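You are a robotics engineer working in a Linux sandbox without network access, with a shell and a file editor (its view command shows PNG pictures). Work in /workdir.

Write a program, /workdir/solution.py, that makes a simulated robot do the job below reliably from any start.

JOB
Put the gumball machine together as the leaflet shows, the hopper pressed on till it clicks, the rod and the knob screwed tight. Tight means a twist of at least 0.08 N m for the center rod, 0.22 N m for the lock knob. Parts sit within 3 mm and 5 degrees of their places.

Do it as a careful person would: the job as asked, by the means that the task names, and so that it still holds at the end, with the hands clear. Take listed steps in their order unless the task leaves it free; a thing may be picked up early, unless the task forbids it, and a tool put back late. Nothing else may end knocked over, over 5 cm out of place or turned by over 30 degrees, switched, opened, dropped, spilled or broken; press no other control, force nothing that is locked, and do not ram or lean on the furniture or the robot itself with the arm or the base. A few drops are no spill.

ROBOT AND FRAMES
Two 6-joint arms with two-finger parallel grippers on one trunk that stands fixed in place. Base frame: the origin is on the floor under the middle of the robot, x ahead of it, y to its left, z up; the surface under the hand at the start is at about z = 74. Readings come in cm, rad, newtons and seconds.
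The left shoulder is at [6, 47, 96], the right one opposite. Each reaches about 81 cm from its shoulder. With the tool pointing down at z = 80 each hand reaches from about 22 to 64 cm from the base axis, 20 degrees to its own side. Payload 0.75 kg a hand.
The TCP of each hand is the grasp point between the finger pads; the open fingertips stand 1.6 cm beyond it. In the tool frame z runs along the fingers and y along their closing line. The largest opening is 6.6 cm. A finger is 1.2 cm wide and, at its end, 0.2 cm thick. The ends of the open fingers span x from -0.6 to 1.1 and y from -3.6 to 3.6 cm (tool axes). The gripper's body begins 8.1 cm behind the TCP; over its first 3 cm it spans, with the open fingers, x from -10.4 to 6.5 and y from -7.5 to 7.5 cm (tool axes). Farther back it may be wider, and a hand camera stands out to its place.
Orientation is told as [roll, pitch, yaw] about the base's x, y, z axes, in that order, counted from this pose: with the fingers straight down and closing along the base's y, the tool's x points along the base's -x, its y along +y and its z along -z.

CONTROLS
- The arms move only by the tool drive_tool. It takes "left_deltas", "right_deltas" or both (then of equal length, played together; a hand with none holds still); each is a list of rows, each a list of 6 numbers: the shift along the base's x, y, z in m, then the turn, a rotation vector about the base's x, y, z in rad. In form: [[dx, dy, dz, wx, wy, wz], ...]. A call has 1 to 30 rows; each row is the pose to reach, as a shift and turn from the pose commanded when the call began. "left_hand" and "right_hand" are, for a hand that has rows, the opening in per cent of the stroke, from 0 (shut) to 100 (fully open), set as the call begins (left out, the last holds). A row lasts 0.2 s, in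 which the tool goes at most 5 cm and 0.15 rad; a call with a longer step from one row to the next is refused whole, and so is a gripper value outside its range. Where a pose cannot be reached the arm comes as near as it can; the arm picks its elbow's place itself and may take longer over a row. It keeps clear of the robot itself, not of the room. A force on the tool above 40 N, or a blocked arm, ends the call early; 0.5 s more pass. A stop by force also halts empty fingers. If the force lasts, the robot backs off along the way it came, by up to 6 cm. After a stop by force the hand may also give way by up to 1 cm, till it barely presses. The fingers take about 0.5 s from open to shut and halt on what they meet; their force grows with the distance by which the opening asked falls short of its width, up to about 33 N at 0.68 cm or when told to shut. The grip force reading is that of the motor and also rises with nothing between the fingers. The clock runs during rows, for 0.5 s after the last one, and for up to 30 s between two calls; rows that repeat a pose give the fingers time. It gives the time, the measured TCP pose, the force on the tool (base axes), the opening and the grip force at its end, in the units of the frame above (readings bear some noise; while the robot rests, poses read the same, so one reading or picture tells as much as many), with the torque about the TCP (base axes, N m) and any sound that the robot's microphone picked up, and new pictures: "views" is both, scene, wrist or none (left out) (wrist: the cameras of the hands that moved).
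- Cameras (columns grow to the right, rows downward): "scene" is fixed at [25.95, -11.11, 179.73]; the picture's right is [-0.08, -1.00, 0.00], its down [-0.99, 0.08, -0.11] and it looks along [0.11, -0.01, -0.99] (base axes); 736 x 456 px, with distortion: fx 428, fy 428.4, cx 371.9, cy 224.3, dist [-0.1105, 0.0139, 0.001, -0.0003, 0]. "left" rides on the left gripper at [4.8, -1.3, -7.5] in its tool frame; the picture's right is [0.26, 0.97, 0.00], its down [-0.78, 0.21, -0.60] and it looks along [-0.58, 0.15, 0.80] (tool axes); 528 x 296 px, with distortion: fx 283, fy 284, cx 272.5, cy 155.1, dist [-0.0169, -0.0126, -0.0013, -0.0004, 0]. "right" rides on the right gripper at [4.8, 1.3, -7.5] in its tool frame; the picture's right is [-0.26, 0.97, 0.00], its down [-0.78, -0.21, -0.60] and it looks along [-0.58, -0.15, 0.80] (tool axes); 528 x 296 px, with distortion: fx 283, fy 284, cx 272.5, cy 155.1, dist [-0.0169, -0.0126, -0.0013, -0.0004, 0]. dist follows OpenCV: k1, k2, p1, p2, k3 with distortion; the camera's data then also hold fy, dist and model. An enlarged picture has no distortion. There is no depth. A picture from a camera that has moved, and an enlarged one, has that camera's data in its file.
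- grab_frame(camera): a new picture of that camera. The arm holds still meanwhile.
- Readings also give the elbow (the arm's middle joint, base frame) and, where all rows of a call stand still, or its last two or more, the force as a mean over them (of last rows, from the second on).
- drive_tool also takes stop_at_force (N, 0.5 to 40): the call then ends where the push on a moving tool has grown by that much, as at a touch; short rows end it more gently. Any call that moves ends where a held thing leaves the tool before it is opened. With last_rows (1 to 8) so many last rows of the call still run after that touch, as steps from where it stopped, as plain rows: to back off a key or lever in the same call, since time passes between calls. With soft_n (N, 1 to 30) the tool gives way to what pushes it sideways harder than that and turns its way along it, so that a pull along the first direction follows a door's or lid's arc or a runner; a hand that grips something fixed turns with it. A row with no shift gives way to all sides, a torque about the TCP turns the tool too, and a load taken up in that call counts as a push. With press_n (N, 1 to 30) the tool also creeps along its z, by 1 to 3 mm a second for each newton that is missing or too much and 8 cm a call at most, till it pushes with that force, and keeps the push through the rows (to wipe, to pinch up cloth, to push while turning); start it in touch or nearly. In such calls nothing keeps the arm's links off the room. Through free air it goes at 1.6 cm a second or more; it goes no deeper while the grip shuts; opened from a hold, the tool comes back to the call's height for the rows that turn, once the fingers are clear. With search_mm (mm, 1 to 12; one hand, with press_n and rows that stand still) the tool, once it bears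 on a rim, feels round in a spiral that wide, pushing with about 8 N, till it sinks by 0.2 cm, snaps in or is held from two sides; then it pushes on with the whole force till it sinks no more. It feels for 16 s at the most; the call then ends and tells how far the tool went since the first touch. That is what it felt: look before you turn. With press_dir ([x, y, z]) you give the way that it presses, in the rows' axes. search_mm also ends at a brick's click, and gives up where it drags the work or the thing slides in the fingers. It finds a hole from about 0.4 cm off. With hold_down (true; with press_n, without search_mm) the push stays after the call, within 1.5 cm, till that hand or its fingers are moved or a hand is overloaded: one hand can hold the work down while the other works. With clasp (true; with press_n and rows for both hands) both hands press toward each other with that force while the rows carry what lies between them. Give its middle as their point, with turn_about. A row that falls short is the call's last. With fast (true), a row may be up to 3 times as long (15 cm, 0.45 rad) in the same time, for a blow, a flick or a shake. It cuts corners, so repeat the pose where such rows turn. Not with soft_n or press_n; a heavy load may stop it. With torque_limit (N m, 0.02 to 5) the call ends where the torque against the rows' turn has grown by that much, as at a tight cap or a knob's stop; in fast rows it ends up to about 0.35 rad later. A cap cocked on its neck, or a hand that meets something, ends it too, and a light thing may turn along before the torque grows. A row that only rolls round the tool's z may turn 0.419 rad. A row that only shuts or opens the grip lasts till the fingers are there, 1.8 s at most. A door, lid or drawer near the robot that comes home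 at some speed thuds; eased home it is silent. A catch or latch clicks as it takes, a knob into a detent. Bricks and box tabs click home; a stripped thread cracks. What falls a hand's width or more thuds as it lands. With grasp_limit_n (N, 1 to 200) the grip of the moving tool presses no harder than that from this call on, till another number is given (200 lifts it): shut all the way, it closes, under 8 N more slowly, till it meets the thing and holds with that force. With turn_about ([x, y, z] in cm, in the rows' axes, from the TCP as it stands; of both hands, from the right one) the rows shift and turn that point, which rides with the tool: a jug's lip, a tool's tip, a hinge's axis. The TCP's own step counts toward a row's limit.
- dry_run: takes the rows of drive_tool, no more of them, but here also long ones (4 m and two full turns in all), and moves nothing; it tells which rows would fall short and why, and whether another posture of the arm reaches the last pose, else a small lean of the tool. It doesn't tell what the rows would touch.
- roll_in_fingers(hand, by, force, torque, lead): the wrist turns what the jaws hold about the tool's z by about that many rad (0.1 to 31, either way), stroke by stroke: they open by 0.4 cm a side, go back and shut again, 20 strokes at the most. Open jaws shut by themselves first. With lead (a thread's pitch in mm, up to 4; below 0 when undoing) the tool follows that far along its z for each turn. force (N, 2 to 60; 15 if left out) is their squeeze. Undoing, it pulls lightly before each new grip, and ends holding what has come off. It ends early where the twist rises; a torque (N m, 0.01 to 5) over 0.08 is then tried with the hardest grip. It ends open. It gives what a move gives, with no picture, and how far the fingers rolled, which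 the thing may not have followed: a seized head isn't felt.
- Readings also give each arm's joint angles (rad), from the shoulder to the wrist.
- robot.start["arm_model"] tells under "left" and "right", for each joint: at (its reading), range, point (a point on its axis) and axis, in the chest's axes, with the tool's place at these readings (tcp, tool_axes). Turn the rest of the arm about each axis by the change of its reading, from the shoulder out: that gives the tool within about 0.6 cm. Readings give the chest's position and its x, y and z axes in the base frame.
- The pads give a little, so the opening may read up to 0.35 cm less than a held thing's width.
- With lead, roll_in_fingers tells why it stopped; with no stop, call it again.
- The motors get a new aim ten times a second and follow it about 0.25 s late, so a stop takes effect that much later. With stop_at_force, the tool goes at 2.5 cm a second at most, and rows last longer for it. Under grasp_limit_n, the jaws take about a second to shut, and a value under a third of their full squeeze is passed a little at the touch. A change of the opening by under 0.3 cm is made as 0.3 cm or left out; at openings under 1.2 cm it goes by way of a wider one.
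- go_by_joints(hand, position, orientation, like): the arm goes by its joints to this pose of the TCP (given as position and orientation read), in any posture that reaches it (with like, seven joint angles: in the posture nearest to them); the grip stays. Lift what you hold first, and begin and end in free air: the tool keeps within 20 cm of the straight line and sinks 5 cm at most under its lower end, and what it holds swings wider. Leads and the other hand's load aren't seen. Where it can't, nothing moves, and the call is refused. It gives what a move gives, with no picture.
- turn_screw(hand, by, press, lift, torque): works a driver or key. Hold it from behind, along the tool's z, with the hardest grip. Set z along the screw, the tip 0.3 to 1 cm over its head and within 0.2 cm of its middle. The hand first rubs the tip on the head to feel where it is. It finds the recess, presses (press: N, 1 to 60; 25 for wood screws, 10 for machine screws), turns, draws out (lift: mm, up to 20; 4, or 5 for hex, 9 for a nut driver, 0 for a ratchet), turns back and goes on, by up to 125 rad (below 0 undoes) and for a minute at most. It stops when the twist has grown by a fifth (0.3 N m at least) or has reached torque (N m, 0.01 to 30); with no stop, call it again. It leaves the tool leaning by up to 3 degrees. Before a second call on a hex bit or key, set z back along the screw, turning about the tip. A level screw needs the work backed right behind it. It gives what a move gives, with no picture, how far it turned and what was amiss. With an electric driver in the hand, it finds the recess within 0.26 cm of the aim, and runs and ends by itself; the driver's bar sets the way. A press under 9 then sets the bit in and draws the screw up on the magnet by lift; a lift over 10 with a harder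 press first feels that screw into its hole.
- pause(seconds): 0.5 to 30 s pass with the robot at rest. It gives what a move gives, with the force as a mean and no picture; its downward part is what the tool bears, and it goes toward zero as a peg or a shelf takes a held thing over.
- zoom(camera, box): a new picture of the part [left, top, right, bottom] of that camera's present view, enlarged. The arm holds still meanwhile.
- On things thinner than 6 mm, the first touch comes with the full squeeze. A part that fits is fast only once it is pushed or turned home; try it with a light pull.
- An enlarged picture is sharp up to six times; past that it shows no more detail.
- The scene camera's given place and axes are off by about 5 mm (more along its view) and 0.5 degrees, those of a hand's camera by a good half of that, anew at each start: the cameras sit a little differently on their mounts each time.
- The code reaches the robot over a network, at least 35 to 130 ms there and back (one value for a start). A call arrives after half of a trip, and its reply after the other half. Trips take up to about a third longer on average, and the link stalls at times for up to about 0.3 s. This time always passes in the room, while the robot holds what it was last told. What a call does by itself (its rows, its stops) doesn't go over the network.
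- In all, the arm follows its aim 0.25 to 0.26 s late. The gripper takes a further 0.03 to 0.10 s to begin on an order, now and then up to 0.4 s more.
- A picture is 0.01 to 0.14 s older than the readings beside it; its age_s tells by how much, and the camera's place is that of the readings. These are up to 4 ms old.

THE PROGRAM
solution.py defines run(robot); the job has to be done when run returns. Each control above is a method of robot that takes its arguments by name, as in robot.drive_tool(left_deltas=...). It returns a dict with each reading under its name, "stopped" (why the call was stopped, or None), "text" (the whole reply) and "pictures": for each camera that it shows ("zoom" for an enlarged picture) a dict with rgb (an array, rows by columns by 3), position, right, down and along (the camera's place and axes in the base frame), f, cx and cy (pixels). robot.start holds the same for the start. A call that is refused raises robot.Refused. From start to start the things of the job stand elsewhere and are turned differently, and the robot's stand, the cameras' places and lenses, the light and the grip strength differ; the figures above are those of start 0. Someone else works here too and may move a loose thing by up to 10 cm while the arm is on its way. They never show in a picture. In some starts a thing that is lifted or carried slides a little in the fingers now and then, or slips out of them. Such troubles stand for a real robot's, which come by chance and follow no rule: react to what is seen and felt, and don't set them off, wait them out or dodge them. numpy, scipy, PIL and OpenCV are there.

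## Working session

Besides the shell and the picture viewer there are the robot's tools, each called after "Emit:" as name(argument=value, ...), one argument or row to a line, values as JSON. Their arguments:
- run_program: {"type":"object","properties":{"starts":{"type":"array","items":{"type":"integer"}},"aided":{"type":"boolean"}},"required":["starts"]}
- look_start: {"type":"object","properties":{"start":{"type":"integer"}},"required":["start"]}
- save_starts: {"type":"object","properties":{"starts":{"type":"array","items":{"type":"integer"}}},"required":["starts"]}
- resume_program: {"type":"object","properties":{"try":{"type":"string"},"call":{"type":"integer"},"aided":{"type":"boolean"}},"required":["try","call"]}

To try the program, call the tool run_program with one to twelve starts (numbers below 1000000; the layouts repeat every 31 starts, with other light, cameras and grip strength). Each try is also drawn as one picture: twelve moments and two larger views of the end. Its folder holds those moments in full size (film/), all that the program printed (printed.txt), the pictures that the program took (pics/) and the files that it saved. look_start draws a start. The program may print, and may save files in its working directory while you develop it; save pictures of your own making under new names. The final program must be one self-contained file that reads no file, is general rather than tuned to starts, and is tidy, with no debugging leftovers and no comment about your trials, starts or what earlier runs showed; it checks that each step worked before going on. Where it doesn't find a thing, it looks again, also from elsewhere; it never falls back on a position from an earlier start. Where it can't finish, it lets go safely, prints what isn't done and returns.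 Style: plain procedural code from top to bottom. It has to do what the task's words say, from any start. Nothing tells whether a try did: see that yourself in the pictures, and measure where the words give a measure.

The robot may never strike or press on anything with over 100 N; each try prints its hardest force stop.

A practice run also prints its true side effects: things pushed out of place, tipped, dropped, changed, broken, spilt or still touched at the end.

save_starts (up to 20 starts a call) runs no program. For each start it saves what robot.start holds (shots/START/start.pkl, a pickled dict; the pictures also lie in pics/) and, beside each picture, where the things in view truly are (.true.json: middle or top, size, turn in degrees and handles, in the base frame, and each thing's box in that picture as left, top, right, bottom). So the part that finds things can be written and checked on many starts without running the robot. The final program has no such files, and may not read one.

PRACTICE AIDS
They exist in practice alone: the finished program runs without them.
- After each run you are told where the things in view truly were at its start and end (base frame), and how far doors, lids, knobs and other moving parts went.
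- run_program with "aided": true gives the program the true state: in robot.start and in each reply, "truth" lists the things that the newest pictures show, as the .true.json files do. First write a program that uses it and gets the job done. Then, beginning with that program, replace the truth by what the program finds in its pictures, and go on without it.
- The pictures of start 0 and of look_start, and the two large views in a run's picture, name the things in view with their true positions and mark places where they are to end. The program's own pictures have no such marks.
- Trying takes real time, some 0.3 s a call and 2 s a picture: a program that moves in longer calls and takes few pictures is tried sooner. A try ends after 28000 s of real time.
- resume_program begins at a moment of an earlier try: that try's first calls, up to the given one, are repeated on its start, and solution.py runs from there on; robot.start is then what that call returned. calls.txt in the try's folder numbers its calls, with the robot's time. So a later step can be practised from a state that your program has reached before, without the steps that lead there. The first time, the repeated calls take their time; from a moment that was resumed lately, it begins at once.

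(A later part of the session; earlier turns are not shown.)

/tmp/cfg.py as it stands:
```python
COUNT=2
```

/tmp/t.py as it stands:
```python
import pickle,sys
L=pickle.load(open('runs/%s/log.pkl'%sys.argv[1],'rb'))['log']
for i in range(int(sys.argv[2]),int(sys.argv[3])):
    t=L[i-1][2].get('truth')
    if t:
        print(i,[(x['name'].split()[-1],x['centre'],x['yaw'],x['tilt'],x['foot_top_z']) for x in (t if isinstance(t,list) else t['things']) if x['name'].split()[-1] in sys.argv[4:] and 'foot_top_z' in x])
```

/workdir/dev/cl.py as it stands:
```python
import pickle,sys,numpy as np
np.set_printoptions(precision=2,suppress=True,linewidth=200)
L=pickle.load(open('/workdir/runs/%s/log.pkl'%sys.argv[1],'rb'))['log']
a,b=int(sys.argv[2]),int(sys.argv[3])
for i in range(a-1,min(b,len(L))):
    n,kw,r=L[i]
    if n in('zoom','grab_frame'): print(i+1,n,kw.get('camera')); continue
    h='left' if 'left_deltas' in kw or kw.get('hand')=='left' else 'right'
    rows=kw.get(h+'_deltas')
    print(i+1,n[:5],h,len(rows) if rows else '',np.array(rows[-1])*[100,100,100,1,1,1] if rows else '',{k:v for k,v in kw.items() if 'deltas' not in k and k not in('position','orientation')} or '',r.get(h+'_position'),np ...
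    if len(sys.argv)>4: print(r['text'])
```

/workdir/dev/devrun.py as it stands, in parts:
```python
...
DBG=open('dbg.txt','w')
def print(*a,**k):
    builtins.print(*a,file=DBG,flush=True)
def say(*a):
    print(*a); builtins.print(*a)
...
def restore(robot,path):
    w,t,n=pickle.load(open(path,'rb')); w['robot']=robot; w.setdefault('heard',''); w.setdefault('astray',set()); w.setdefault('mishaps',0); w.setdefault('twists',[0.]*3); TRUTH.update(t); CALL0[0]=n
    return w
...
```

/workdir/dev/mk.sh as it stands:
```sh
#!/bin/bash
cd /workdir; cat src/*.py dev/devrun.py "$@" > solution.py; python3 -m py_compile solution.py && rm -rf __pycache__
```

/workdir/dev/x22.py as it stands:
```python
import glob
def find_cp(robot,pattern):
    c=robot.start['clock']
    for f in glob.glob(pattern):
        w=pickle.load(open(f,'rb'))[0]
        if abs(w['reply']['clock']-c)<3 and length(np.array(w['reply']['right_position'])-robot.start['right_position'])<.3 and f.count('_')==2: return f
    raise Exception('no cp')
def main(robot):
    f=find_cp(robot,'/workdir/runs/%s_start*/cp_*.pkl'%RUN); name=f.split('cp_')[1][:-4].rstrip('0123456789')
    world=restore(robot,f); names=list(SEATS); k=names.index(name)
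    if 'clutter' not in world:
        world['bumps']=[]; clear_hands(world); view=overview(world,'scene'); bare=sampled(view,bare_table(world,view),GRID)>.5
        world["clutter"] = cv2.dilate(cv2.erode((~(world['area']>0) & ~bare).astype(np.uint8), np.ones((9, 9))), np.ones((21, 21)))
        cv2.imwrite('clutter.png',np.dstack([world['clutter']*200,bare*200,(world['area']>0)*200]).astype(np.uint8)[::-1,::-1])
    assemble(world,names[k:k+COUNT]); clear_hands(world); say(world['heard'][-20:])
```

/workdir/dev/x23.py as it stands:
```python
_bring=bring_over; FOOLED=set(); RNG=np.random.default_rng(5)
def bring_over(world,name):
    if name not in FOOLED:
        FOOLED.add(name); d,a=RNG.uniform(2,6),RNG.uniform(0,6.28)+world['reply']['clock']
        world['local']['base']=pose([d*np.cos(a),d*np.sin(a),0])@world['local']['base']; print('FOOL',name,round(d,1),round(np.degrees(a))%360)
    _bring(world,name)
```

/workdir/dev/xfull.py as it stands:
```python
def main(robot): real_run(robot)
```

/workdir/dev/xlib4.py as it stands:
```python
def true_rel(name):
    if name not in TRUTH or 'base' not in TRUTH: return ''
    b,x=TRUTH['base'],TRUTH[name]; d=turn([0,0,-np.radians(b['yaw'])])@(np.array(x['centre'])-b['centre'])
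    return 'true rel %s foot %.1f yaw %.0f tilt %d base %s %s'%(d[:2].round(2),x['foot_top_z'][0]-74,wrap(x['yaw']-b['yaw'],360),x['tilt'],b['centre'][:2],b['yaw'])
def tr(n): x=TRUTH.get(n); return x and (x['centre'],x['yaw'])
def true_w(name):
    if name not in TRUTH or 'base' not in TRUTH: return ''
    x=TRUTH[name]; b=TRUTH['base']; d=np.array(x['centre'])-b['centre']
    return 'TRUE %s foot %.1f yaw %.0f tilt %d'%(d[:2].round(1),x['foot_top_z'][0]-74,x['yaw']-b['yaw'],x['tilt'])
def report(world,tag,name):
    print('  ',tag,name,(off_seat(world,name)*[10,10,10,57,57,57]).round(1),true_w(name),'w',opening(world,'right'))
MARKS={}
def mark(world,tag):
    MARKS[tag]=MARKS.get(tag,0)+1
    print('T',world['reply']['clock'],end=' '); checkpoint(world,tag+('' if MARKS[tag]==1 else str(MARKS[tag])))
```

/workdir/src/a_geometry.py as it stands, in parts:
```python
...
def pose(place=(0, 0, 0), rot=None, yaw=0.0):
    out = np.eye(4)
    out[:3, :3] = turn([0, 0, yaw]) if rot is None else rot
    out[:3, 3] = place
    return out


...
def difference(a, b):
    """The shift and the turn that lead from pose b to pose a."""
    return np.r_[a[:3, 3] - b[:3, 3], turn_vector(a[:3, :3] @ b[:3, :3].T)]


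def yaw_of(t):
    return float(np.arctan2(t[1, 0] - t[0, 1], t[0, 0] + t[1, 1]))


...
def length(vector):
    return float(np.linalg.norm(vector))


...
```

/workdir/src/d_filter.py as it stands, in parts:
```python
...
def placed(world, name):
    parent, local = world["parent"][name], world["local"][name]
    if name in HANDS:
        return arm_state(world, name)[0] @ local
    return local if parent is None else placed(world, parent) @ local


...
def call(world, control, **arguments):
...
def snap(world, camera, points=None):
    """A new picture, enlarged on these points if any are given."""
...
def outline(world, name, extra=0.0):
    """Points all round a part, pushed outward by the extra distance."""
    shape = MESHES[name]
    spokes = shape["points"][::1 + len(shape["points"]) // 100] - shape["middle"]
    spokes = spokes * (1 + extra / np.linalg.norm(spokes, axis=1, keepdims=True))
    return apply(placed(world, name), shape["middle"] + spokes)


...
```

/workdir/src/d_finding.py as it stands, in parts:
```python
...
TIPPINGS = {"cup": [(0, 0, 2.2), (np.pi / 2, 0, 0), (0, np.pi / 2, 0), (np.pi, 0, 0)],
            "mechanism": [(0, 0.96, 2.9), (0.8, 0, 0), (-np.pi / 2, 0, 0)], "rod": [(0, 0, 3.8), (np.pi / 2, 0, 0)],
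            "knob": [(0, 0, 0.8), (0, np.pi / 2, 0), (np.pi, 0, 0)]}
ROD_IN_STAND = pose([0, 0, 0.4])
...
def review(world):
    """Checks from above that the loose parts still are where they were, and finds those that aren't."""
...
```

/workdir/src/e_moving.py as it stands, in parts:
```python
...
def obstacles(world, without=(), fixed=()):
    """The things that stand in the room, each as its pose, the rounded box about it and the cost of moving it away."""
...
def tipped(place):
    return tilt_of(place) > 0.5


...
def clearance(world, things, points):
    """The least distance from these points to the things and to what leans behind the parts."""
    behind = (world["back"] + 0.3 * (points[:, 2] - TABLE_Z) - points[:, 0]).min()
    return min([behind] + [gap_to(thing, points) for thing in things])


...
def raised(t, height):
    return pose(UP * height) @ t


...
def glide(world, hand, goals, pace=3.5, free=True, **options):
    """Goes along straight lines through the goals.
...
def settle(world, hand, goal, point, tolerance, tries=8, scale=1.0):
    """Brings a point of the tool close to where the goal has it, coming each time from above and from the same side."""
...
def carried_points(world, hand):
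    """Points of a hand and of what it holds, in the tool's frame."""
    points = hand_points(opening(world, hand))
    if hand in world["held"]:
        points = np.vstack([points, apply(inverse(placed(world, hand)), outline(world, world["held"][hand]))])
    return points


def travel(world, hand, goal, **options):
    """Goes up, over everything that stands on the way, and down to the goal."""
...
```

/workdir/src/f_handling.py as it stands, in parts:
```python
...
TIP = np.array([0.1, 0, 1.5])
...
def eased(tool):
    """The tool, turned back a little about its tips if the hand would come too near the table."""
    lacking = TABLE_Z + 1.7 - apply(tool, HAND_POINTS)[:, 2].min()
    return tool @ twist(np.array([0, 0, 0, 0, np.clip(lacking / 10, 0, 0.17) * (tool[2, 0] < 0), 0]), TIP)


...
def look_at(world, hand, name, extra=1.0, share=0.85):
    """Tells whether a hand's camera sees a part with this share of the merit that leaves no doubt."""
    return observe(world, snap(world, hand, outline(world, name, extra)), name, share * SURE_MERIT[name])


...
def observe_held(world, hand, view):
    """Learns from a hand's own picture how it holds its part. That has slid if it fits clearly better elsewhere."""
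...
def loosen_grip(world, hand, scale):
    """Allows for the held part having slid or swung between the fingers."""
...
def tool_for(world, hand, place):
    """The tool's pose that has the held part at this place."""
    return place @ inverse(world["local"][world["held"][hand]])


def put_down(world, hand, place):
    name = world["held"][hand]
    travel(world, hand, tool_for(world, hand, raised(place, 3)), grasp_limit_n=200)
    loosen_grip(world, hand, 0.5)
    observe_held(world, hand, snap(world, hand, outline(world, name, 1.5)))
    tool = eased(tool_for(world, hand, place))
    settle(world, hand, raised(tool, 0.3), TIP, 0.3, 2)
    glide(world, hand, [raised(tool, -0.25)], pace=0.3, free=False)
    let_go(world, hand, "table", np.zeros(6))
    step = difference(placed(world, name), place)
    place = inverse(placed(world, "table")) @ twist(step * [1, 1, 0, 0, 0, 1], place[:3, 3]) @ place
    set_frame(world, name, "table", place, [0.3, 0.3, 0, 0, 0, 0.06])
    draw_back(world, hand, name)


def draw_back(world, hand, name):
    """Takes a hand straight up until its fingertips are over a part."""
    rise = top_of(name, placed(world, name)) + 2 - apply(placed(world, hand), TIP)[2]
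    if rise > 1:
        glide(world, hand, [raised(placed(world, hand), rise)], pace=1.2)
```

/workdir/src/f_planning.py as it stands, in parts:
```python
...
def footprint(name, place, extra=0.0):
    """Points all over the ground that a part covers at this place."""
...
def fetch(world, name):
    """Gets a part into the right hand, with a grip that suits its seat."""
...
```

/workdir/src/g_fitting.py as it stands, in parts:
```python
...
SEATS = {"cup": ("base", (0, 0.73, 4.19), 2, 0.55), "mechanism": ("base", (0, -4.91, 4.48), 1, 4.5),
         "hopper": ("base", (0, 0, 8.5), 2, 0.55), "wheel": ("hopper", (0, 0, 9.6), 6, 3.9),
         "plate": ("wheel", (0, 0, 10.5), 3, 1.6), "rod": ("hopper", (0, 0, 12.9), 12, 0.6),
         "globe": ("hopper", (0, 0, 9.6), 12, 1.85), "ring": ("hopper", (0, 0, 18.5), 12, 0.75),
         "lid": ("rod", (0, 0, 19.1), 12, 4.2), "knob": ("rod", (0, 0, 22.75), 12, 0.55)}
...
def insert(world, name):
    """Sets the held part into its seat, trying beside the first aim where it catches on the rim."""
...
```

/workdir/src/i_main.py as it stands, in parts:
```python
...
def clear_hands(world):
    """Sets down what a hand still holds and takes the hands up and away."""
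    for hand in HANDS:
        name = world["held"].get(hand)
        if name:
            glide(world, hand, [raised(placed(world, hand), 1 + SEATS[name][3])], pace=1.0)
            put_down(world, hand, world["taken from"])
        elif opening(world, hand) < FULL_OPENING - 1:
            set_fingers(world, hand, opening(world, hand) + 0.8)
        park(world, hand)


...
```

```bash
cd /workdir; cat > /tmp/e.py <<'EOF'
import sys; sys.path.insert(0,'dev'); from sub import sub
sub('f_handling.py','''def put_down(world, hand, place):
    name = world["held"][hand]
    travel(world, hand, tool_for(world, hand, raised(place, 3)), grasp_limit_n=200)
    loosen_grip(world, hand, 0.5)
    observe_held(world, hand, snap(world, hand, outline(world, name, 1.5)))
    tool = eased(tool_for(world, hand, place))
    settle(world, hand, raised(tool, 0.3), TIP, 0.3, 2)
    glide(world, hand, [raised(tool, -0.25)], pace=0.3, free=False)
''','''def over_stand(world, place):
    return not tipped(place) and length((place - placed(world, "stand"))[:2, 3]) < 2


def put_down(world, hand, place):
    name = world["held"][hand]
    travel(world, hand, tool_for(world, hand, raised(place, 3)), grasp_limit_n=200)
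    loosen_grip(world, hand, 0.5)
    observe_held(world, hand, snap(world, hand, outline(world, name, 1.5)))
    if over_stand(world, place):
        look_at(world, hand, "stand")
        place = pose(placed(world, "stand")[:3, 3], yaw=yaw_of(place)) @ ROD_IN_STAND
        tool = tool_for(world, hand, place)
        settle(world, hand, raised(tool, 2.7), world["local"][name][:3, 3], 0.08)
    else:
        tool = eased(tool_for(world, hand, place))
        settle(world, hand, raised(tool, 0.3), TIP, 0.3, 2)
    glide(world, hand, [raised(tool, -0.25)], pace=0.3, free=False)
''')
sub('f_handling.py','''def draw_back(world, hand, name):''','''def put_back(world, hand):
    """Sets the held part down where it was taken from, or a little aside if it lay close to something."""
    name, place, things = world["held"][hand], world["taken from"], obstacles(world)
    glide(world, hand, [raised(placed(world, hand), 1 + SEATS[name][3])], pace=1.0)
    shifts = np.mgrid[-1.2:1.2:5j, -1.2:1.2:5j, 0:1].reshape(3, -1).T * (not over_stand(world, place))
    room = lambda shift: min(clearance(world, things, footprint(name, place) + shift), 1.5) - 0.1 * length(shift)
    put_down(world, hand, pose(max(shifts, key=room)) @ place)


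def draw_back(world, hand, name):''')
sub('i_main.py','''        name = world["held"].get(hand)
        if name:
            glide(world, hand, [raised(placed(world, hand), 1 + SEATS[name][3])], pace=1.0)
            put_down(world, hand, world["taken from"])
''','''        if hand in world["held"]:
            put_back(world, hand)
''')
sub('d_finding.py','''"rod": [(0, 0, 3.8), (np.pi / 2, 0, 0)],
            "knob":''','''
            "rod": [(0, 0, 3.8), (np.pi / 2, 0, 0), (1.9, 0, 0)],
            "knob":''')
sub('d_finding.py','''(-np.pi / 2, 0, 0)], 
''','''(-np.pi / 2, 0, 0)],
''')
EOF
dev/py /tmp/e.py; grep -n -A4 "^TIPPINGS" src/d_finding.py; grep CHECKPOINT runs/087_start304/dbg.txt | tail -8; echo "RUN,COUNT='087',1" > /tmp/cfg.py; dev/mk.sh dev/xlib4.py dev/x22.py /tmp/cfg.py
```

```text
14:TIPPINGS = {"cup": [(0, 0, 2.2), (np.pi / 2, 0, 0), (0, np.pi / 2, 0), (np.pi, 0, 0)],
15-            "mechanism": [(0, 0.96, 2.9), (0.8, 0, 0), (-np.pi / 2, 0, 0)],
16-            "rod": [(0, 0, 3.8), (np.pi / 2, 0, 0), (1.9, 0, 0)],
17-            "knob": [(0, 0, 0.8), (0, np.pi / 2, 0), (np.pi, 0, 0)]}
18-ROD_IN_STAND = pose([0, 0, 0.4])
CHECKPOINT plate_in 851
CHECKPOINT rod 857
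CHECKPOINT rod_held 880
CHECKPOINT rod2 884
CHECKPOINT rod3 903
CHECKPOINT rod4 968
CHECKPOINT rod5 1032
CHECKPOINT rod6 1124
```

Emit:
resume_program(
  try="087_start304",
  call=903,
  aided=true,
)

```text
start 304: the program ran to its end; ended at 1997 s after 213 calls; force stops 0; side effects: none; picture: runs/088_start304/film.png
truly, at the start (base frame, cm): machine base middle [53.9, -16.4, 78.5], turned 172.0 degrees; coin cup middle [51.6, 0.1, 75.9], turned -141.0 degrees; coin mechanism middle [36.5, -7.6, 76.2], turned 64.0 degrees; candy wheel middle [41.4, 3.7, 75.2], turned 170.0 degrees; brush plate middle [67.1, 21.9, 74.8], turned 158.0 degrees; globe middle [62.6, -32.6, 78.8], turned 10.0 degrees; sealing ring middle [38.3, -23.3, 74.6], turned 97.0 degrees; machine lid middle [41.3, -37.2, 75.5], turned -175.0 degrees; hopper middle [42.2, 17.2, 76.5], turned -161.0 degrees; center rod middle [63.3, -17.5, 79.9], turned 90.0 degrees; lock knob middle [55.4, 9.3, 75.0], turned 118.0 degrees
truly, at the end (base frame, cm): machine base middle [39.2, -14.6, 78.5], turned 173.0 degrees; coin mechanism middle [39.9, -9.4, 80.6], turned 173.0 degrees; candy wheel middle [39.1, -14.7, 84.9], turned 114.0 degrees; brush plate middle [39.3, -14.9, 85.3], turned 53.0 degrees; globe middle [53.2, -28.4, 78.8], turned -45.0 degrees; sealing ring middle [37.1, -27.4, 74.6], turned 84.0 degrees; machine lid middle [41.3, -37.2, 75.5], turned -175.0 degrees; hopper middle [39.2, -14.6, 85.0], turned 173.0 degrees; center rod middle [68.6, -18.8, 76.1], turned -79.0 degrees; lock knob middle [55.4, 9.3, 75.0], turned 118.0 degrees; green lead middle [41.1, -56.5, 74.3]; green plug middle [51.8, -61.7, 74.6], turned -90.0 degrees; green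 plug middle [51.8, -51.3, 74.6], turned -90.0 degrees; blue plug middle [51.8, -68.3, 74.6], turned -90.0 degrees; green tray middle [56.6, 54.5, 75.4], turned -90.0 degrees
Traceback (most recent call last):
  File "solution.py", line 2321, in run
    try: main(Proxy(robot))
         ~~~~^^^^^^^^^^^^^^
  File "solution.py", line 2367, in main
    assemble(world,names[k:k+COUNT]); clear_hands(world); say(world['heard'][-20:])
    ~~~~~~~~^^^^^^^^^^^^^^^^^^^^^^^^
  File "solution.py", line 2252, in assemble
    install(world, todo[0])
    ~~~~~~~^^^^^^^^^^^^^^^^
  File "solution.py", line 2216, in install
    fetch(world, name)
    ~~~~~^^^^^^^^^^^^^
  File "solution.py", line 1689, in fetch
    raise astray(world, name, "can't be brought within reach")
<run_path>.Trouble: the rod can't be brought within reach
```

```bash
cd /workdir; grep -vE "^   obs" runs/088_start304/dbg.txt | cut -c1-170 | head -60
```

```text
T 1558.9
CHECKPOINT rod 903
   lost ['rod']
   tried rod [ 31. -24.  74.] [0.36 0.38 0.25 0.21 0.13 0.23 0.2  0.28 0.21 0.23 0.13 0.19 0.19 0.22 0.3  0.24 0.16 0.25 0.24 0.26 0.26 0.27 0.13 0.23 0.23 0.26]
   CAND right rod 0.19 0.38 [ 32.96 -25.28] False
   tried rod [ 63. -51.  74.] [0.24 0.26 0.32 0.18 0.16 0.3  0.28 0.17 0.26 0.15 0.23 0.26 0.19 0.27 0.13 0.14 0.2  0.21 0.17 0.14 0.13 0.14 0.09 0.13 0.23 0.14]
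   CAND right rod 0.15 0.32 [ 60.71 -47.53] False
   tried rod [ 28.5 -15.   74. ] [0.41 0.41 0.29 0.2  0.15 0.17 0.23 0.21 0.27 0.19 0.18 0.16 0.26 0.22 0.28 0.2  0.17 0.16 0.22 0.21 0.25 0.19 0.18 0.16 0.2  0.23]
   CAND right rod 0.15 0.41 [ 27.59 -13.45] False
   tried rod [ 31. -32.  74.] [0.36 0.43 0.3  0.21 0.19 0.22 0.17 0.18 0.31 0.19 0.17 0.2  0.14 0.27 0.22 0.23 0.26 0.17 0.14 0.2  0.29 0.22 0.21 0.19 0.14 0.26]
   CAND right rod 0.13 0.43 [ 32.34 -28.44] False
   tried rod [21. 40. 74.] [0.2  0.22 0.19 0.12 0.12 0.14 0.12 0.12 0.21 0.21 0.13 0.17 0.15 0.23 0.23 0.12 0.1  0.11 0.11 0.14 0.2  0.18 0.13 0.12 0.12 0.23]
   CAND left rod 0.19 0.23 [18.83 44.4 ] False
   tried rod [27.5 13.5 74. ] [0.43 0.43 0.26 0.2  0.17 0.17 0.17 0.19 0.26 0.22 0.15 0.19 0.18 0.22 0.26 0.26 0.16 0.16 0.16 0.19 0.23 0.22 0.15 0.16 0.18 0.21]
   CAND left rod 0.14 0.43 [27.48 13.64] False
   tried rod [43.  32.5 74. ] [0.35 0.32 0.35 0.19 0.29 0.42 0.31 0.23 0.36 0.29 0.23 0.29 0.3  0.33 0.38 0.21 0.3  0.42 0.43 0.16 0.36 0.27 0.23 0.31 0.31 0.27]
   CAND left rod 0.12 0.43 [40.22 30.54] False
   tried rod [ 27.5 -18.5  74. ] [0.36 0.37 0.31 0.3  0.18 0.15 0.21 0.3  0.31 0.17 0.15 0.15 0.15 0.17 0.28 0.28 0.2  0.17 0.19 0.31 0.31 0.19 0.17 0.17 0.17 0.17]
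   CAND right rod 0.22 0.37 [ 30.16 -17.31] False
   tried rod [ 28.5 -11.   74. ] [0.37 0.33 0.37 0.23 0.18 0.18 0.2  0.36 0.37 0.16 0.17 0.17 0.2  0.21 0.36 0.25 0.18 0.17 0.24 0.23 0.37 0.17 0.17 0.17 0.2  0.26]
   CAND right rod 0.18 0.37 [ 29.63 -14.91] False
   tried rod [ 29.5 -22.5  74. ] [0.3  0.3  0.3  0.2  0.19 0.16 0.16 0.17 0.26 0.18 0.18 0.15 0.14 0.21 0.25 0.2  0.18 0.16 0.24 0.28 0.25 0.23 0.17 0.14 0.17 0.18]
   CAND right rod 0.17 0.3 [ 31.66 -24.74] False
   tried rod [29.  -6.5 74. ] [0.29 0.29 0.27 0.26 0.13 0.19 0.16 0.29 0.28 0.28 0.19 0.19 0.16 0.25 0.25 0.28 0.19 0.19 0.2  0.3  0.3  0.28 0.17 0.2  0.18 0.27]
   CAND right rod 0.16 0.3 [28.51 -9.84] False
   tried rod [ 31.  -31.5  74. ] [0.31 0.31 0.26 0.24 0.17 0.19 0.18 0.18 0.3  0.18 0.17 0.17 0.15 0.31 0.31 0.22 0.22 0.2  0.21 0.23 0.3  0.2  0.23 0.2  0.14 0.28]
   CAND right rod 0.13 0.31 [ 32.8  -29.67] False
   tried rod [ 51.  -51.5  74. ] [0.33 0.38 0.19 0.19 0.31 0.35 0.29 0.23 0.18 0.16 0.39 0.4  0.34 0.19 0.19 0.22 0.34 0.29 0.28 0.18 0.16 0.15 0.37 0.41 0.32 0.18]
   CAND right rod 0.18 0.41 [ 52.56 -50.77] False
   tried rod [ 63. -50.  74.] [0.36 0.39 0.34 0.28 0.26 0.25 0.23 0.17 0.38 0.23 0.25 0.29 0.19 0.32 0.29 0.3  0.29 0.27 0.24 0.3  0.3  0.21 0.23 0.29 0.21 0.2 ]
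   CAND right rod 0.16 0.39 [ 61.68 -48.23] False
   tried rod [ 31.  -33.5  74. ] [0.31 0.3  0.29 0.19 0.15 0.17 0.15 0.16 0.29 0.2  0.19 0.16 0.11 0.28 0.23 0.18 0.22 0.22 0.17 0.15 0.21 0.2  0.2  0.16 0.14 0.18]
   CAND right rod 0.15 0.31 [ 30.56 -32.72] False
   tried rod [ 29.  -29.5  74. ] [0.35 0.36 0.27 0.21 0.16 0.17 0.22 0.24 0.27 0.2  0.16 0.17 0.25 0.22 0.22 0.22 0.17 0.14 0.23 0.24 0.26 0.2  0.16 0.19 0.2  0.2 ]
   CAND right rod 0.13 0.36 [ 28.01 -28.35] False
   tried rod [ 51.  -49.5  74. ] [0.3  0.31 0.17 0.18 0.29 0.26 0.24 0.17 0.16 0.18 0.35 0.35 0.26 0.19 0.24 0.25 0.26 0.24 0.23 0.16 0.17 0.15 0.18 0.32 0.35 0.29]
   CAND left rod 0.22 0.35 [ 54.03 -50.51] False
   tried rod [ 27. -42.  74.] [0.36 0.39 0.23 0.24 0.23 0.24 0.28 0.17 0.23 0.18 0.27 0.33 0.22 0.18 0.28 0.21 0.27 0.24 0.17 0.27 0.24 0.15 0.17 0.23 0.27 0.25]
   CAND left rod 0.17 0.39 [ 29.69 -41.88] False
   tried rod [29.5 -4.  74. ] [0.38 0.37 0.27 0.23 0.17 0.15 0.11 0.29 0.25 0.29 0.14 0.14 0.15 0.23 0.21 0.22 0.17 0.24 0.15 0.3  0.26 0.31 0.16 0.16 0.18 0.22]
   CAND left rod 0.16 0.38 [29.42 -4.42] False
   tried rod [ 62.5 -51.   74. ] [0.44 0.44 0.32 0.2  0.21 0.26 0.21 0.19 0.3  0.3  0.22 0.24 0.24 0.31 0.32 0.2  0.12 0.12 0.15 0.2  0.34 0.19 0.12 0.13 0.11 0.13]
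   CAND left rod 0.15 0.44 [ 60.6  -51.65] False
   tried rod [ 53.  -53.5  74. ] [0.29 0.26 0.19 0.18 0.17 0.24 0.24 0.17 0.2  0.17 0.23 0.31 0.2  0.19 0.17 0.23 0.17 0.14 0.16 0.16 0.18 0.16 0.17 0.2  0.22 0.17]
   CAND left rod 0.15 0.31 [ 55.12 -51.41] False
   tried rod [28.5 -3.  74. ] [0.39 0.41 0.33 0.32 0.18 0.15 0.2  0.32 0.31 0.35 0.13 0.21 0.17 0.25 0.33 0.33 0.2  0.14 0.21 0.36 0.29 0.37 0.13 0.2  0.19 0.24]
   CAND right rod 0.17 0.41 [28.53 -2.32] False
   tried rod [26.5 14.  74. ] [0.39 0.39 0.39 0.34 0.16 0.13 0.16 0.41 0.42 0.18 0.14 0.14 0.15 0.21 0.4  0.35 0.17 0.14 0.16 0.41 0.4  0.21 0.16 0.17 0.14 0.21]
   CAND right rod 0.14 0.42 [29.13 10.46] False
   tried rod [21.5 -5.5 74. ] [0.39 0.37 0.22 0.25 0.22 0.2  0.17 0.16 0.21 0.28 0.26 0.15 0.14 0.18 0.19 0.24 0.21 0.21 0.17 0.16 0.2  0.28 0.27 0.16 0.16 0.2 ]
   CAND right rod 0.13 0.39 [20.24 -7.38] False
   tried rod [41.5 32.5 74. ] [0.3  0.3  0.42 0.19 0.38 0.36 0.3  0.2  0.4  0.29 0.19 0.39 0.39 0.38 0.41 0.23 0.17 0.28 0.24 0.37 0.37 0.21 0.21 0.22 0.17 0.23]
   CAND right rod 0.13 0.42 [39.59 38.15] False
   tried rod [ 51.  -60.5  74. ] [0.3  0.28 0.14 0.15 0.27 0.25 0.17 0.1  0.13 0.11 0.28 0.38 0.36 0.12 0.16 0.17 0.3  0.25 0.2  0.11 0.12 0.12 0.25 0.35 0.37 0.18]
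   CAND scene rod 0.18 0.38 [ 53.99 -61.73] False
   tried rod [ 51. -50.  74.] [0.3  0.27 0.12 0.13 0.27 0.26 0.17 0.1  0.1  0.11 0.38 0.33 0.24 0.12 0.13 0.2  0.27 0.23 0.16 0.1  0.11 0.1  0.32 0.31 0.35 0.11]
   CAND scene rod 0.17 0.38 [ 53.29 -51.4 ] False
   tried rod [ 30.  -23.5  74. ] [0.31 0.32 0.14 0.17 0.14 0.11 0.16 0.19 0.17 0.17 0.1  0.08 0.12 0.15 0.17 0.14 0.13 0.16 0.16 0.17 0.15 0.16 0.13 0.07 0.12 0.17]
   CAND scene rod 0.17 0.32 [ 32.46 -25.32] False
   tried rod [ 71.  -18.5  74. ] [0.41 0.47 0.09 0.24 0.25 0.37 0.35 0.18 0.08 0.2  0.29 0.39 0.24 0.19 0.13 0.18 0.25 0.33 0.23 0.2  0.11 0.21 0.27 0.41 0.21 0.18]
```

```bash
cd /workdir; for f in $(grep -l "slipped out" runs/0[5678]*/dbg.txt runs/085*/printed.txt); do echo $f $(grep -o "the [a-z]* slipped" $f | awk '{print $2}' | tr '\n' ' ') '|' $(grep -E "^Stopped|put together" $f | cut -c1-80); done
```

```text
runs/055_start7/dbg.txt mechanism |
runs/057_start30/dbg.txt mechanism |
runs/060_start14/dbg.txt mechanism | The gumball machine is put together.
runs/060_start15/dbg.txt mechanism wheel rod rod globe | Stopped: the globe didn't come between the fingers. Not done: globe, ring, lid,
runs/060_start25/dbg.txt mechanism | The gumball machine is put together.
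runs/060_start29/dbg.txt globe | Stopped: the globe can't be brought within reach. Not done: globe, ring, lid, kn
runs/060_start30/dbg.txt lid | The gumball machine is put together.
runs/062_start15/dbg.txt wheel | The gumball machine is put together.
runs/062_start35/dbg.txt cup | The gumball machine is put together.
runs/068_start42/dbg.txt mechanism | Stopped: not found: ring. Not done: mechanism, hopper, wheel, plate, rod, globe,
runs/068_start44/dbg.txt mechanism knob | The gumball machine is put together.
runs/068_start50/dbg.txt lid | The gumball machine is put together.
runs/074_start113/dbg.txt mechanism lid | The gumball machine is put together.
runs/074_start117/dbg.txt plate globe knob | Stopped: the knob isn't where it was. Not done: knob.
runs/074_start118/dbg.txt wheel | The gumball machine is put together.
runs/074_start40/dbg.txt ring | The gumball machine is put together.
runs/083_start119/dbg.txt globe | The gumball machine is put together.
runs/083_start139/dbg.txt wheel plate | The gumball machine is put together.
runs/083_start201/dbg.txt wheel lid knob | The gumball machine is put together.
runs/083_start202/dbg.txt mechanism mechanism | The gumball machine is put together.
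runs/083_start204/dbg.txt hopper globe | The gumball machine is put together.
runs/083_start207/dbg.txt mechanism | The gumball machine is put together.
runs/084_start139/dbg.txt plate |
runs/087_start303/dbg.txt mechanism hopper | The gumball machine is put together.
runs/085_start1006/printed.txt globe | The gumball machine is put together.
runs/085_start1007/printed.txt wheel | The gumball machine is put together.
```

```bash
cd /workdir; cat > /tmp/e.py <<'EOF'
import sys; sys.path.insert(0,'dev'); from sub import sub
sub('d_finding.py','''(-np.pi / 2, 0, 0)],
            "rod": [(0, 0, 3.8), (np.pi / 2, 0, 0), (1.9, 0, 0)],
''','''(-np.pi / 2, 0, 0)], "rod": [(0, 0, 3.8), (np.pi / 2, 0, 0)],
''')
EOF
dev/py /tmp/e.py; grep -H -E "CHECKPOINT (rod|lid) " runs/087_*/dbg.txt; echo "RUN,COUNT='087',1" > /tmp/cfg.py; dev/mk.sh dev/xlib4.py dev/x22.py dev/x23.py /tmp/cfg.py
```

```text
runs/087_start301/dbg.txt:CHECKPOINT rod 766
runs/087_start301/dbg.txt:CHECKPOINT lid 1191
runs/087_start302/dbg.txt:CHECKPOINT rod 713
runs/087_start302/dbg.txt:CHECKPOINT lid 1206
runs/087_start303/dbg.txt:CHECKPOINT rod 740
runs/087_start303/dbg.txt:CHECKPOINT lid 1170
runs/087_start304/dbg.txt:CHECKPOINT rod 857
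```

Emit:
resume_program(
  try="087_start304",
  call=857,
  aided=true,
)

```text
start 304: the program ran to its end; ended at 1778 s after 181 calls; force stops 0; side effects: none; picture: runs/089_start304/film.png
truly, at the start (base frame, cm): machine base middle [53.9, -16.4, 78.5], turned 172.0 degrees; coin cup middle [51.6, 0.1, 75.9], turned -141.0 degrees; coin mechanism middle [36.5, -7.6, 76.2], turned 64.0 degrees; candy wheel middle [41.4, 3.7, 75.2], turned 170.0 degrees; brush plate middle [67.1, 21.9, 74.8], turned 158.0 degrees; globe middle [62.6, -32.6, 78.8], turned 10.0 degrees; sealing ring middle [38.3, -23.3, 74.6], turned 97.0 degrees; machine lid middle [41.3, -37.2, 75.5], turned -175.0 degrees; hopper middle [42.2, 17.2, 76.5], turned -161.0 degrees; center rod middle [63.3, -17.5, 79.9], turned 90.0 degrees; lock knob middle [55.4, 9.3, 75.0], turned 118.0 degrees
truly, at the end (base frame, cm): machine base middle [39.2, -14.6, 78.5], turned 173.0 degrees; coin mechanism middle [39.9, -9.4, 80.6], turned 173.0 degrees; candy wheel middle [39.1, -14.7, 84.9], turned 114.0 degrees; brush plate middle [39.3, -14.9, 85.3], turned 53.0 degrees; globe middle [62.6, -32.6, 78.8], turned 10.0 degrees; sealing ring middle [37.1, -27.4, 74.6], turned 84.0 degrees; machine lid middle [41.3, -37.2, 75.5], turned -175.0 degrees; hopper middle [39.2, -14.6, 85.0], turned 173.0 degrees; center rod middle [68.4, -18.6, 76.1], turned 70.0 degrees; lock knob middle [55.4, 9.3, 75.0], turned 118.0 degrees; green lead middle [41.1, -56.5, 74.3]; green plug middle [51.8, -61.7, 74.6], turned -90.0 degrees; green plug middle [51.8, -51.3, 74.6], turned -90.0 degrees; blue plug middle [51.8, -68.3, 74.6], turned -90.0 degrees; green tray middle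 [56.6, 54.5, 75.4], turned -90.0 degrees
^^^^^^^^^^^^^^^
  File "solution.py", line 2251, in assemble
    install(world, todo[0])
    ~~~~~~~^^^^^^^^^^^^^^^^
  File "solution.py", line 2215, in install
    fetch(world, name)
    ~~~~~^^^^^^^^^^^^^
  File "solution.py", line 1685, in fetch
    pick(world, name, "right", grip)
    ~~~~^^^^^^^^^^^^^^^^^^^^^^^^^^^^
  File "solution.py", line 1413, in pick
    grasp(world, name, hand, grip)
    ~~~~~^^^^^^^^^^^^^^^^^^^^^^^^^
  File "solution.py", line 1393, in grasp
    expect(world, hand, name, extra=3.0)
    ~~~~~~^^^^^^^^^^^^^^^^^^^^^^^^^^^^^^
  File "solution.py", line 1367, in expect
    raise astray(world, name, "isn't where it was")
<run_path>.Trouble: the rod isn't where it was
```

```bash
cd /workdir; grep -n -A22 "FOOL rod" runs/089_start304/dbg.txt | cut -c1-150;  dev/py dev/cl.py 089_start304 28 46 | cut -c1-190; python3 /tmp/t.py 089_start304 30 46 rod
```

```text
22:FOOL rod 5.2 179
23-   obs14 #31 left hopper n275 m0.42 s2 [51.7  1.5  0.6 -0.1  0.  -0.3]
24-   obs15 #31 left base n154 m0.60 s5 [ 1.5 -3.6 -1.5  0.1 -0.3  0.4]
25-   obs16 #31 left hopper n223 m0.61 s1 [ 0.5 -0.5 -0.2 -0.  -0.   0.2]
26-   obs17 #31 left base n202 m0.23 s5 [ 3.   4.6 -0.1  0.1 -0.1 -0.3]
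27-   obs18 #31 left hopper n273 m0.15 s1 [ 0.6  1.2 -0.7  0.1  0.   0.2]
28-   moved? 5.17 0.61 0.18
29-   obs19 #31 left base n154 m0.60 s5 [ 1.5 -3.6 -1.5  0.1 -0.3  0.4]
30-   obs20 #31 left hopper n223 m0.61 s1 [ 0.5 -0.5 -0.2 -0.  -0.   0.2]
31-   obs21 #31 left base n202 m0.23 s5 [ 3.   4.6 -0.1  0.1 -0.1 -0.3]
32-   obs22 #31 left hopper n273 m0.15 s1 [ 0.6  1.2 -0.7  0.1  0.   0.2]
33-rod: the base has been moved; trying again
34-T 1528.6
35-CHECKPOINT rod2 888
36-   obs23 #37 right rod n364 m0.70 s0 [-0.1  0.1  0.  -0.2  0.   0.3]
37-   obs24 #37 right rod n365 m0.70 s0 [-0.   0.1 -0.  -0.2  0.   0.4]
38-   obs25 #37 right rod n364 m0.70 s0 [-0.1  0.1  0.  -0.2  0.   0.3]
39-   obs26 #38 right stand n139 m0.44 s1 [-0.2  0.7 -3.   0.1  0.2 -0. ]
40-   obs27 #49 scene globe n452 m0.60 s3 [  5.   -0.9 -13.6   0.    0.   -0.1]
41-   obs28 #49 scene ring n97 m0.86 s1 [ 0.1 -2.6 -6.   0.   0.   0. ]
42-   obs29 #49 scene lid n42 m0.85 s1 [-0.4  2.7  3.8 -0.  -0.   0. ]
43-   obs30 #49 scene knob none
44-   obs31 #50 scene knob n87 m0.68 s0 [-0.2 -0.2  0.6 -0.  -0.  -0.3]
28 drive right 21 [-14.96   1.37  -2.43  -0.02   0.03   0.23]  [33.65, -14.67, 96.09] [ 0.96  0.09  0.    1.84 -0.26  0.94  0.65] [0. 1. 1.]  
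29 drive left 22 [  3.83 -52.64 -12.89  -0.4   -0.61  -1.96] {'left_hand': 100.0} [33.49, 5.79, 93.03] [ 0.82  0.29  0.    1.75  0.62  0.76 -1.18] [-2.  2. -0.]  
30 drive left 1 [0. 0. 0. 0. 0. 0.] {'left_hand': 100.0} [33.51, 5.76, 93.03] [ 0.82  0.29  0.    1.75  0.62  0.76 -1.18] [-1.  2.  0.]  
31 zoom left
32 drive left 22 [-3.78 51.27 12.71  0.4   0.6   1.9 ]  [29.64, 56.32, 106.03] [-0.39 -0.34  0.    1.92  0.02  1.57 -0.04] [-1. -2. -2.]  
33 drive left 3 [-0.09  1.3   0.05  0.01  0.01  0.05]  [29.59, 57.69, 105.97] [-0.43 -0.32  0.    1.9   0.    1.58 -0.02] [-3. -1. -2.]  
34 go_by left   {'hand': 'left'} [29.56, 57.76, 105.99] [-0.43 -0.32  0.    1.9   0.    1.58 -0.02] [-4. -0. -3.]  
35 drive right 5 [-0.05  0.01  3.17  0.03 -0.02  0.01]  [33.55, -14.84, 97.71] [ 0.96  0.07  0.    1.81 -0.25  0.98  0.63] [ 0. -0. -3.]  
36 drive right 19 [ 29.95  -3.15 -15.66  -0.04   0.01  -0.45] {'grasp_limit_n': 200} [63.28, -17.64, 83.5] [ 0.55  1.04  0.    0.67 -0.27  1.15  0.62] [1. 1. 1.]  
37 zoom right
38 zoom right
39 drive right 8 [-0.36  0.43 -0.6   0.01  0.03  0.01]  [62.99, -17.34, 82.92] [ 0.55  1.06  0.    0.63 -0.24  1.19  0.61] [ 2. -0.  0.]  
40 drive right 8 [-0.09  0.16 -0.03  0.    0.   -0.  ]  [62.81, -17.0, 82.9] [ 0.55  1.07  0.    0.62 -0.23  1.19  0.61] [1. 0. 0.]  
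41 drive right 8 [ 0.04 -0.08 -0.01 -0.   -0.   -0.  ]  [62.99, -17.17, 82.86] [ 0.55  1.07  0.    0.61 -0.23  1.2   0.61] [2. 1. 0.]  
42 drive right 8 [-0.05  0.    0.01 -0.   -0.    0.  ]  [62.97, -17.19, 82.73] [ 0.55  1.07  0.    0.61 -0.24  1.2   0.61] [0. 1. 1.]  
43 drive right 8 [-0.04  0.01  0.08  0.    0.    0.  ]  [62.89, -17.16, 82.8] [ 0.55  1.07  0.    0.62 -0.23  1.19  0.61] [1. 1. 0.]  
44 drive right 13 [ 0.01  0.02 -2.91 -0.   -0.    0.  ]  [63.73, -17.25, 82.25] [ 0.55  1.07  0.    0.65 -0.25  1.12  0.62] [ 2. -0. 15.]  
45 drive right 4 [0. 0. 0. 0. 0. 0.] {'right_hand': 36.21212121212121} [63.14, -17.41, 80.15] [ 0.55  1.1   0.    0.66 -0.24  1.13  0.62] [-0.  0.  1.]  
46 drive right 11 [ 0.32 -0.07 10.99  0.03 -0.03 -0.01]  [63.03, -17.45, 88.21] [ 0.55  1.06  0.    0.46 -0.22  1.37  0.57] [-1. -1. -1.]  
30 [('rod', [33.6, -14.6, 95.4], 115.0, 1, [89.9, 100.9])]
31 [('rod', [33.5, -14.6, 95.4], 115.0, 1, [89.9, 100.9])]
32 [('rod', [33.5, -14.6, 95.3], 115.0, 1, [89.8, 100.8])]
33 [('rod', [33.5, -14.6, 95.3], 115.0, 1, [89.8, 100.8])]
34 [('rod', [33.5, -14.6, 95.3], 115.0, 1, [89.8, 100.8])]
35 [('rod', [33.5, -14.7, 97.1], 115.0, 1, [91.6, 102.6])]
36 [('rod', [63.5, -17.7, 82.9], 90.0, 2, [77.4, 88.5])]
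37 [('rod', [63.5, -17.7, 82.9], 90.0, 2, [77.4, 88.4])]
38 [('rod', [63.5, -17.7, 82.9], 90.0, 2, [77.4, 88.4])]
39 [('rod', [63.2, -17.4, 82.4], 90.0, 0, [76.9, 87.9])]
40 [('rod', [63.0, -17.0, 82.3], 90.0, 0, [76.9, 87.8])]
41 [('rod', [63.2, -17.2, 82.3], 90.0, 1, [76.8, 87.8])]
42 [('rod', [63.2, -17.2, 82.2], 90.0, 0, [76.7, 87.7])]
43 [('rod', [63.1, -17.2, 82.2], 90.0, 0, [76.7, 87.7])]
44 [('rod', [64.0, -17.3, 81.8], 90.0, 9, [76.3, 87.4])]
45 [('rod', [68.4, -18.6, 76.1], 70.0, 110, [73.2, 79.0])]
```

```bash
cd /workdir; cat > /tmp/e.py <<'EOF'
import sys; sys.path.insert(0,'dev'); from sub import sub
sub('f_handling.py','''    if over_stand(world, place):
        look_at(world, hand, "stand")
        place = pose(placed(world, "stand")[:3, 3], yaw=yaw_of(place)) @ ROD_IN_STAND
        tool = tool_for(world, hand, place)
        settle(world, hand, raised(tool, 2.7), world["local"][name][:3, 3], 0.08)
    else:
        tool = eased(tool_for(world, hand, place))
        settle(world, hand, raised(tool, 0.3), TIP, 0.3, 2)
    glide(world, hand, [raised(tool, -0.25)], pace=0.3, free=False)
''','''    tool = eased(tool_for(world, hand, place))
    if over_stand(world, place):
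        feel_into_stand(world, hand, tool)
    else:
        settle(world, hand, raised(tool, 0.3), TIP, 0.3, 2)
        glide(world, hand, [raised(tool, -0.25)], pace=0.3, free=False)
''')
sub('f_handling.py','''def put_down(world, hand, place):''','''def feel_into_stand(world, hand, tool):
    """Lowers the rod gently into its stand, trying beside the first aim where it meets the rim."""
    for x, y in ((0, 0), (0.3, 0), (-0.3, 0), (0, 0.3), (0, -0.3)):
        settle(world, hand, pose([x, y, 2.5]) @ tool, world["local"]["rod"][:3, 3], 0.08)
        glide(world, hand, [pose([x, y, 1.3]) @ tool], pace=0.2, free=False)
        print("   feel", x, y, difference(placed(world, hand), tool)[:3], tr("rod"), world["reply"]["right_ft_force"])  # DBG
        if placed(world, hand)[2, 3] < tool[2, 3] + 1.75:
            break
    glide(world, hand, [pose([x, y, 0.1]) @ tool], pace=0.3, free=False)


def put_down(world, hand, place):''')
EOF
dev/py /tmp/e.py; cat > dev/x24.py <<'EOF'
def main(robot):
    f=find_cp(robot,'/workdir/runs/%s_start*/cp_*.pkl'%RUN); world=restore(robot,f)
    for k in range(3):
        clear_hands(world); review(world); fetch(world,'rod'); bring_over(world,'rod'); clear_hands(world); call(world,'grab_frame',camera='scene'); say(TRUTH['rod']['centre'],TRUTH['rod']['tilt'])
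        if TRUTH['rod']['tilt']>25: return
        world['astray'].add('rod')
EOF
dev/mk.sh dev/xlib4.py dev/x22.py dev/x24.py /tmp/cfg.py
```

```text
(no output)
```

Emit:
resume_program(
  try="087_start304",
  call=857,
  aided=true,
)

```text
start 304: the program ran to its end; ended at 1778 s after 158 calls; force stops 0; side effects: none; picture: runs/090_start304/film.png
truly, at the start (base frame, cm): machine base middle [53.9, -16.4, 78.5], turned 172.0 degrees; coin cup middle [51.6, 0.1, 75.9], turned -141.0 degrees; coin mechanism middle [36.5, -7.6, 76.2], turned 64.0 degrees; candy wheel middle [41.4, 3.7, 75.2], turned 170.0 degrees; brush plate middle [67.1, 21.9, 74.8], turned 158.0 degrees; globe middle [62.6, -32.6, 78.8], turned 10.0 degrees; sealing ring middle [38.3, -23.3, 74.6], turned 97.0 degrees; machine lid middle [41.3, -37.2, 75.5], turned -175.0 degrees; hopper middle [42.2, 17.2, 76.5], turned -161.0 degrees; center rod middle [63.3, -17.5, 79.9], turned 90.0 degrees; lock knob middle [55.4, 9.3, 75.0], turned 118.0 degrees
truly, at the end (base frame, cm): machine base middle [39.2, -14.6, 78.5], turned 173.0 degrees; coin mechanism middle [39.9, -9.4, 80.6], turned 173.0 degrees; candy wheel middle [39.1, -14.7, 84.9], turned 114.0 degrees; brush plate middle [39.3, -14.9, 85.3], turned 53.0 degrees; globe middle [62.6, -32.6, 78.8], turned 10.0 degrees; sealing ring middle [37.1, -27.4, 74.6], turned 84.0 degrees; machine lid middle [41.3, -37.2, 75.5], turned -175.0 degrees; hopper middle [39.2, -14.6, 85.0], turned 173.0 degrees; center rod middle [63.4, -17.5, 79.9], turned 88.0 degrees; lock knob middle [55.4, 9.3, 75.0], turned 118.0 degrees; green lead middle [41.1, -56.5, 74.3]; green plug middle [51.8, -61.7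, 74.6], turned -90.0 degrees; green plug middle [51.8, -51.3, 74.6], turned -90.0 degrees; blue plug middle [51.8, -68.3, 74.6], turned -90.0 degrees; green tray middle [56.6, 54.5, 75.4], turned -90.0 degrees
[63.3, -17.5, 79.9] 0
[63.3, -17.5, 79.9] 0
[63.4, -17.5, 79.9] 0
```

```bash
cd /workdir; grep -vE "^   obs" runs/090_start304/dbg.txt | cut -c1-170 | head -40
```

```text
   fetch rod 1.8 19
   pick miss [ 0.4  0.9  1.3  0.2 -0.1 -0.1]
   width rod 1.29
   moved? 0.06 0.59 0.59
   over rod [-1.8  0.5 33.3  1.  -0.5 -0.9] TRUE [-0.2 -0.1] foot 16.1 yaw -60 tilt 1 w 1.29
   feel 0 0 [-0.01 -0.01  1.49] ([63.3, -17.5, 81.3], 90.0) [1.3, 0.4, 0.0]
[63.3, -17.5, 79.9] 0
   lost ['rod']
   fetch rod 1.8 19
   pick miss [-0.  -0.3 -1.  -0.1  0.2  0.2]
   width rod 1.29
   moved? 0.2 0.59 0.59
   over rod [-2.   2.5 33.4  0.7 -0.2 -0. ] TRUE [-0.2  0.1] foot 16.1 yaw -60 tilt 1 w 1.29
   feel 0 0 [0.07 0.02 1.99] ([63.4, -17.4, 81.8], 90.0) [-5.2, -1.5, 7.1]
   feel 0.3 0 [0.6  0.01 2.04] ([63.9, -17.4, 81.9], 89.0) [0.1, 0.4, 11.1]
   feel -0.3 0 [-0.2  -0.06  1.54] ([63.2, -17.5, 81.3], 90.0) [-1.0, -0.5, 1.6]
[63.3, -17.5, 79.9] 0
   lost ['rod']
   fetch rod 1.8 19
   pick miss [-0.1  0.4 -1.1  0.   0.1 -0.2]
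   width rod 1.29
   moved? 0.14 0.59 0.58
   over rod [-3.6  1.  28.8  0.6 -0.2  0.8] TRUE [-0.4  0. ] foot 15.7 yaw -60 tilt 1 w 1.29
   feel 0 0 [ 0.14 -0.12  2.05] ([63.4, -17.6, 81.9], 88.0) [-7.2, -4.7, 7.1]
   feel 0.3 0 [ 0.45 -0.02  2.05] ([63.7, -17.6, 81.9], 88.0) [-4.0, -0.6, 7.0]
   feel -0.3 0 [-0.27  0.04  1.33] ([63.0, -17.5, 81.1], 88.0) [-1.6, -1.0, 1.2]
[63.4, -17.5, 79.9] 0
cpu 9 calls 158
```

```bash
cd /workdir; dev/mk.sh dev/xlib4.py dev/xfull.py
```

```text
(no output)
```

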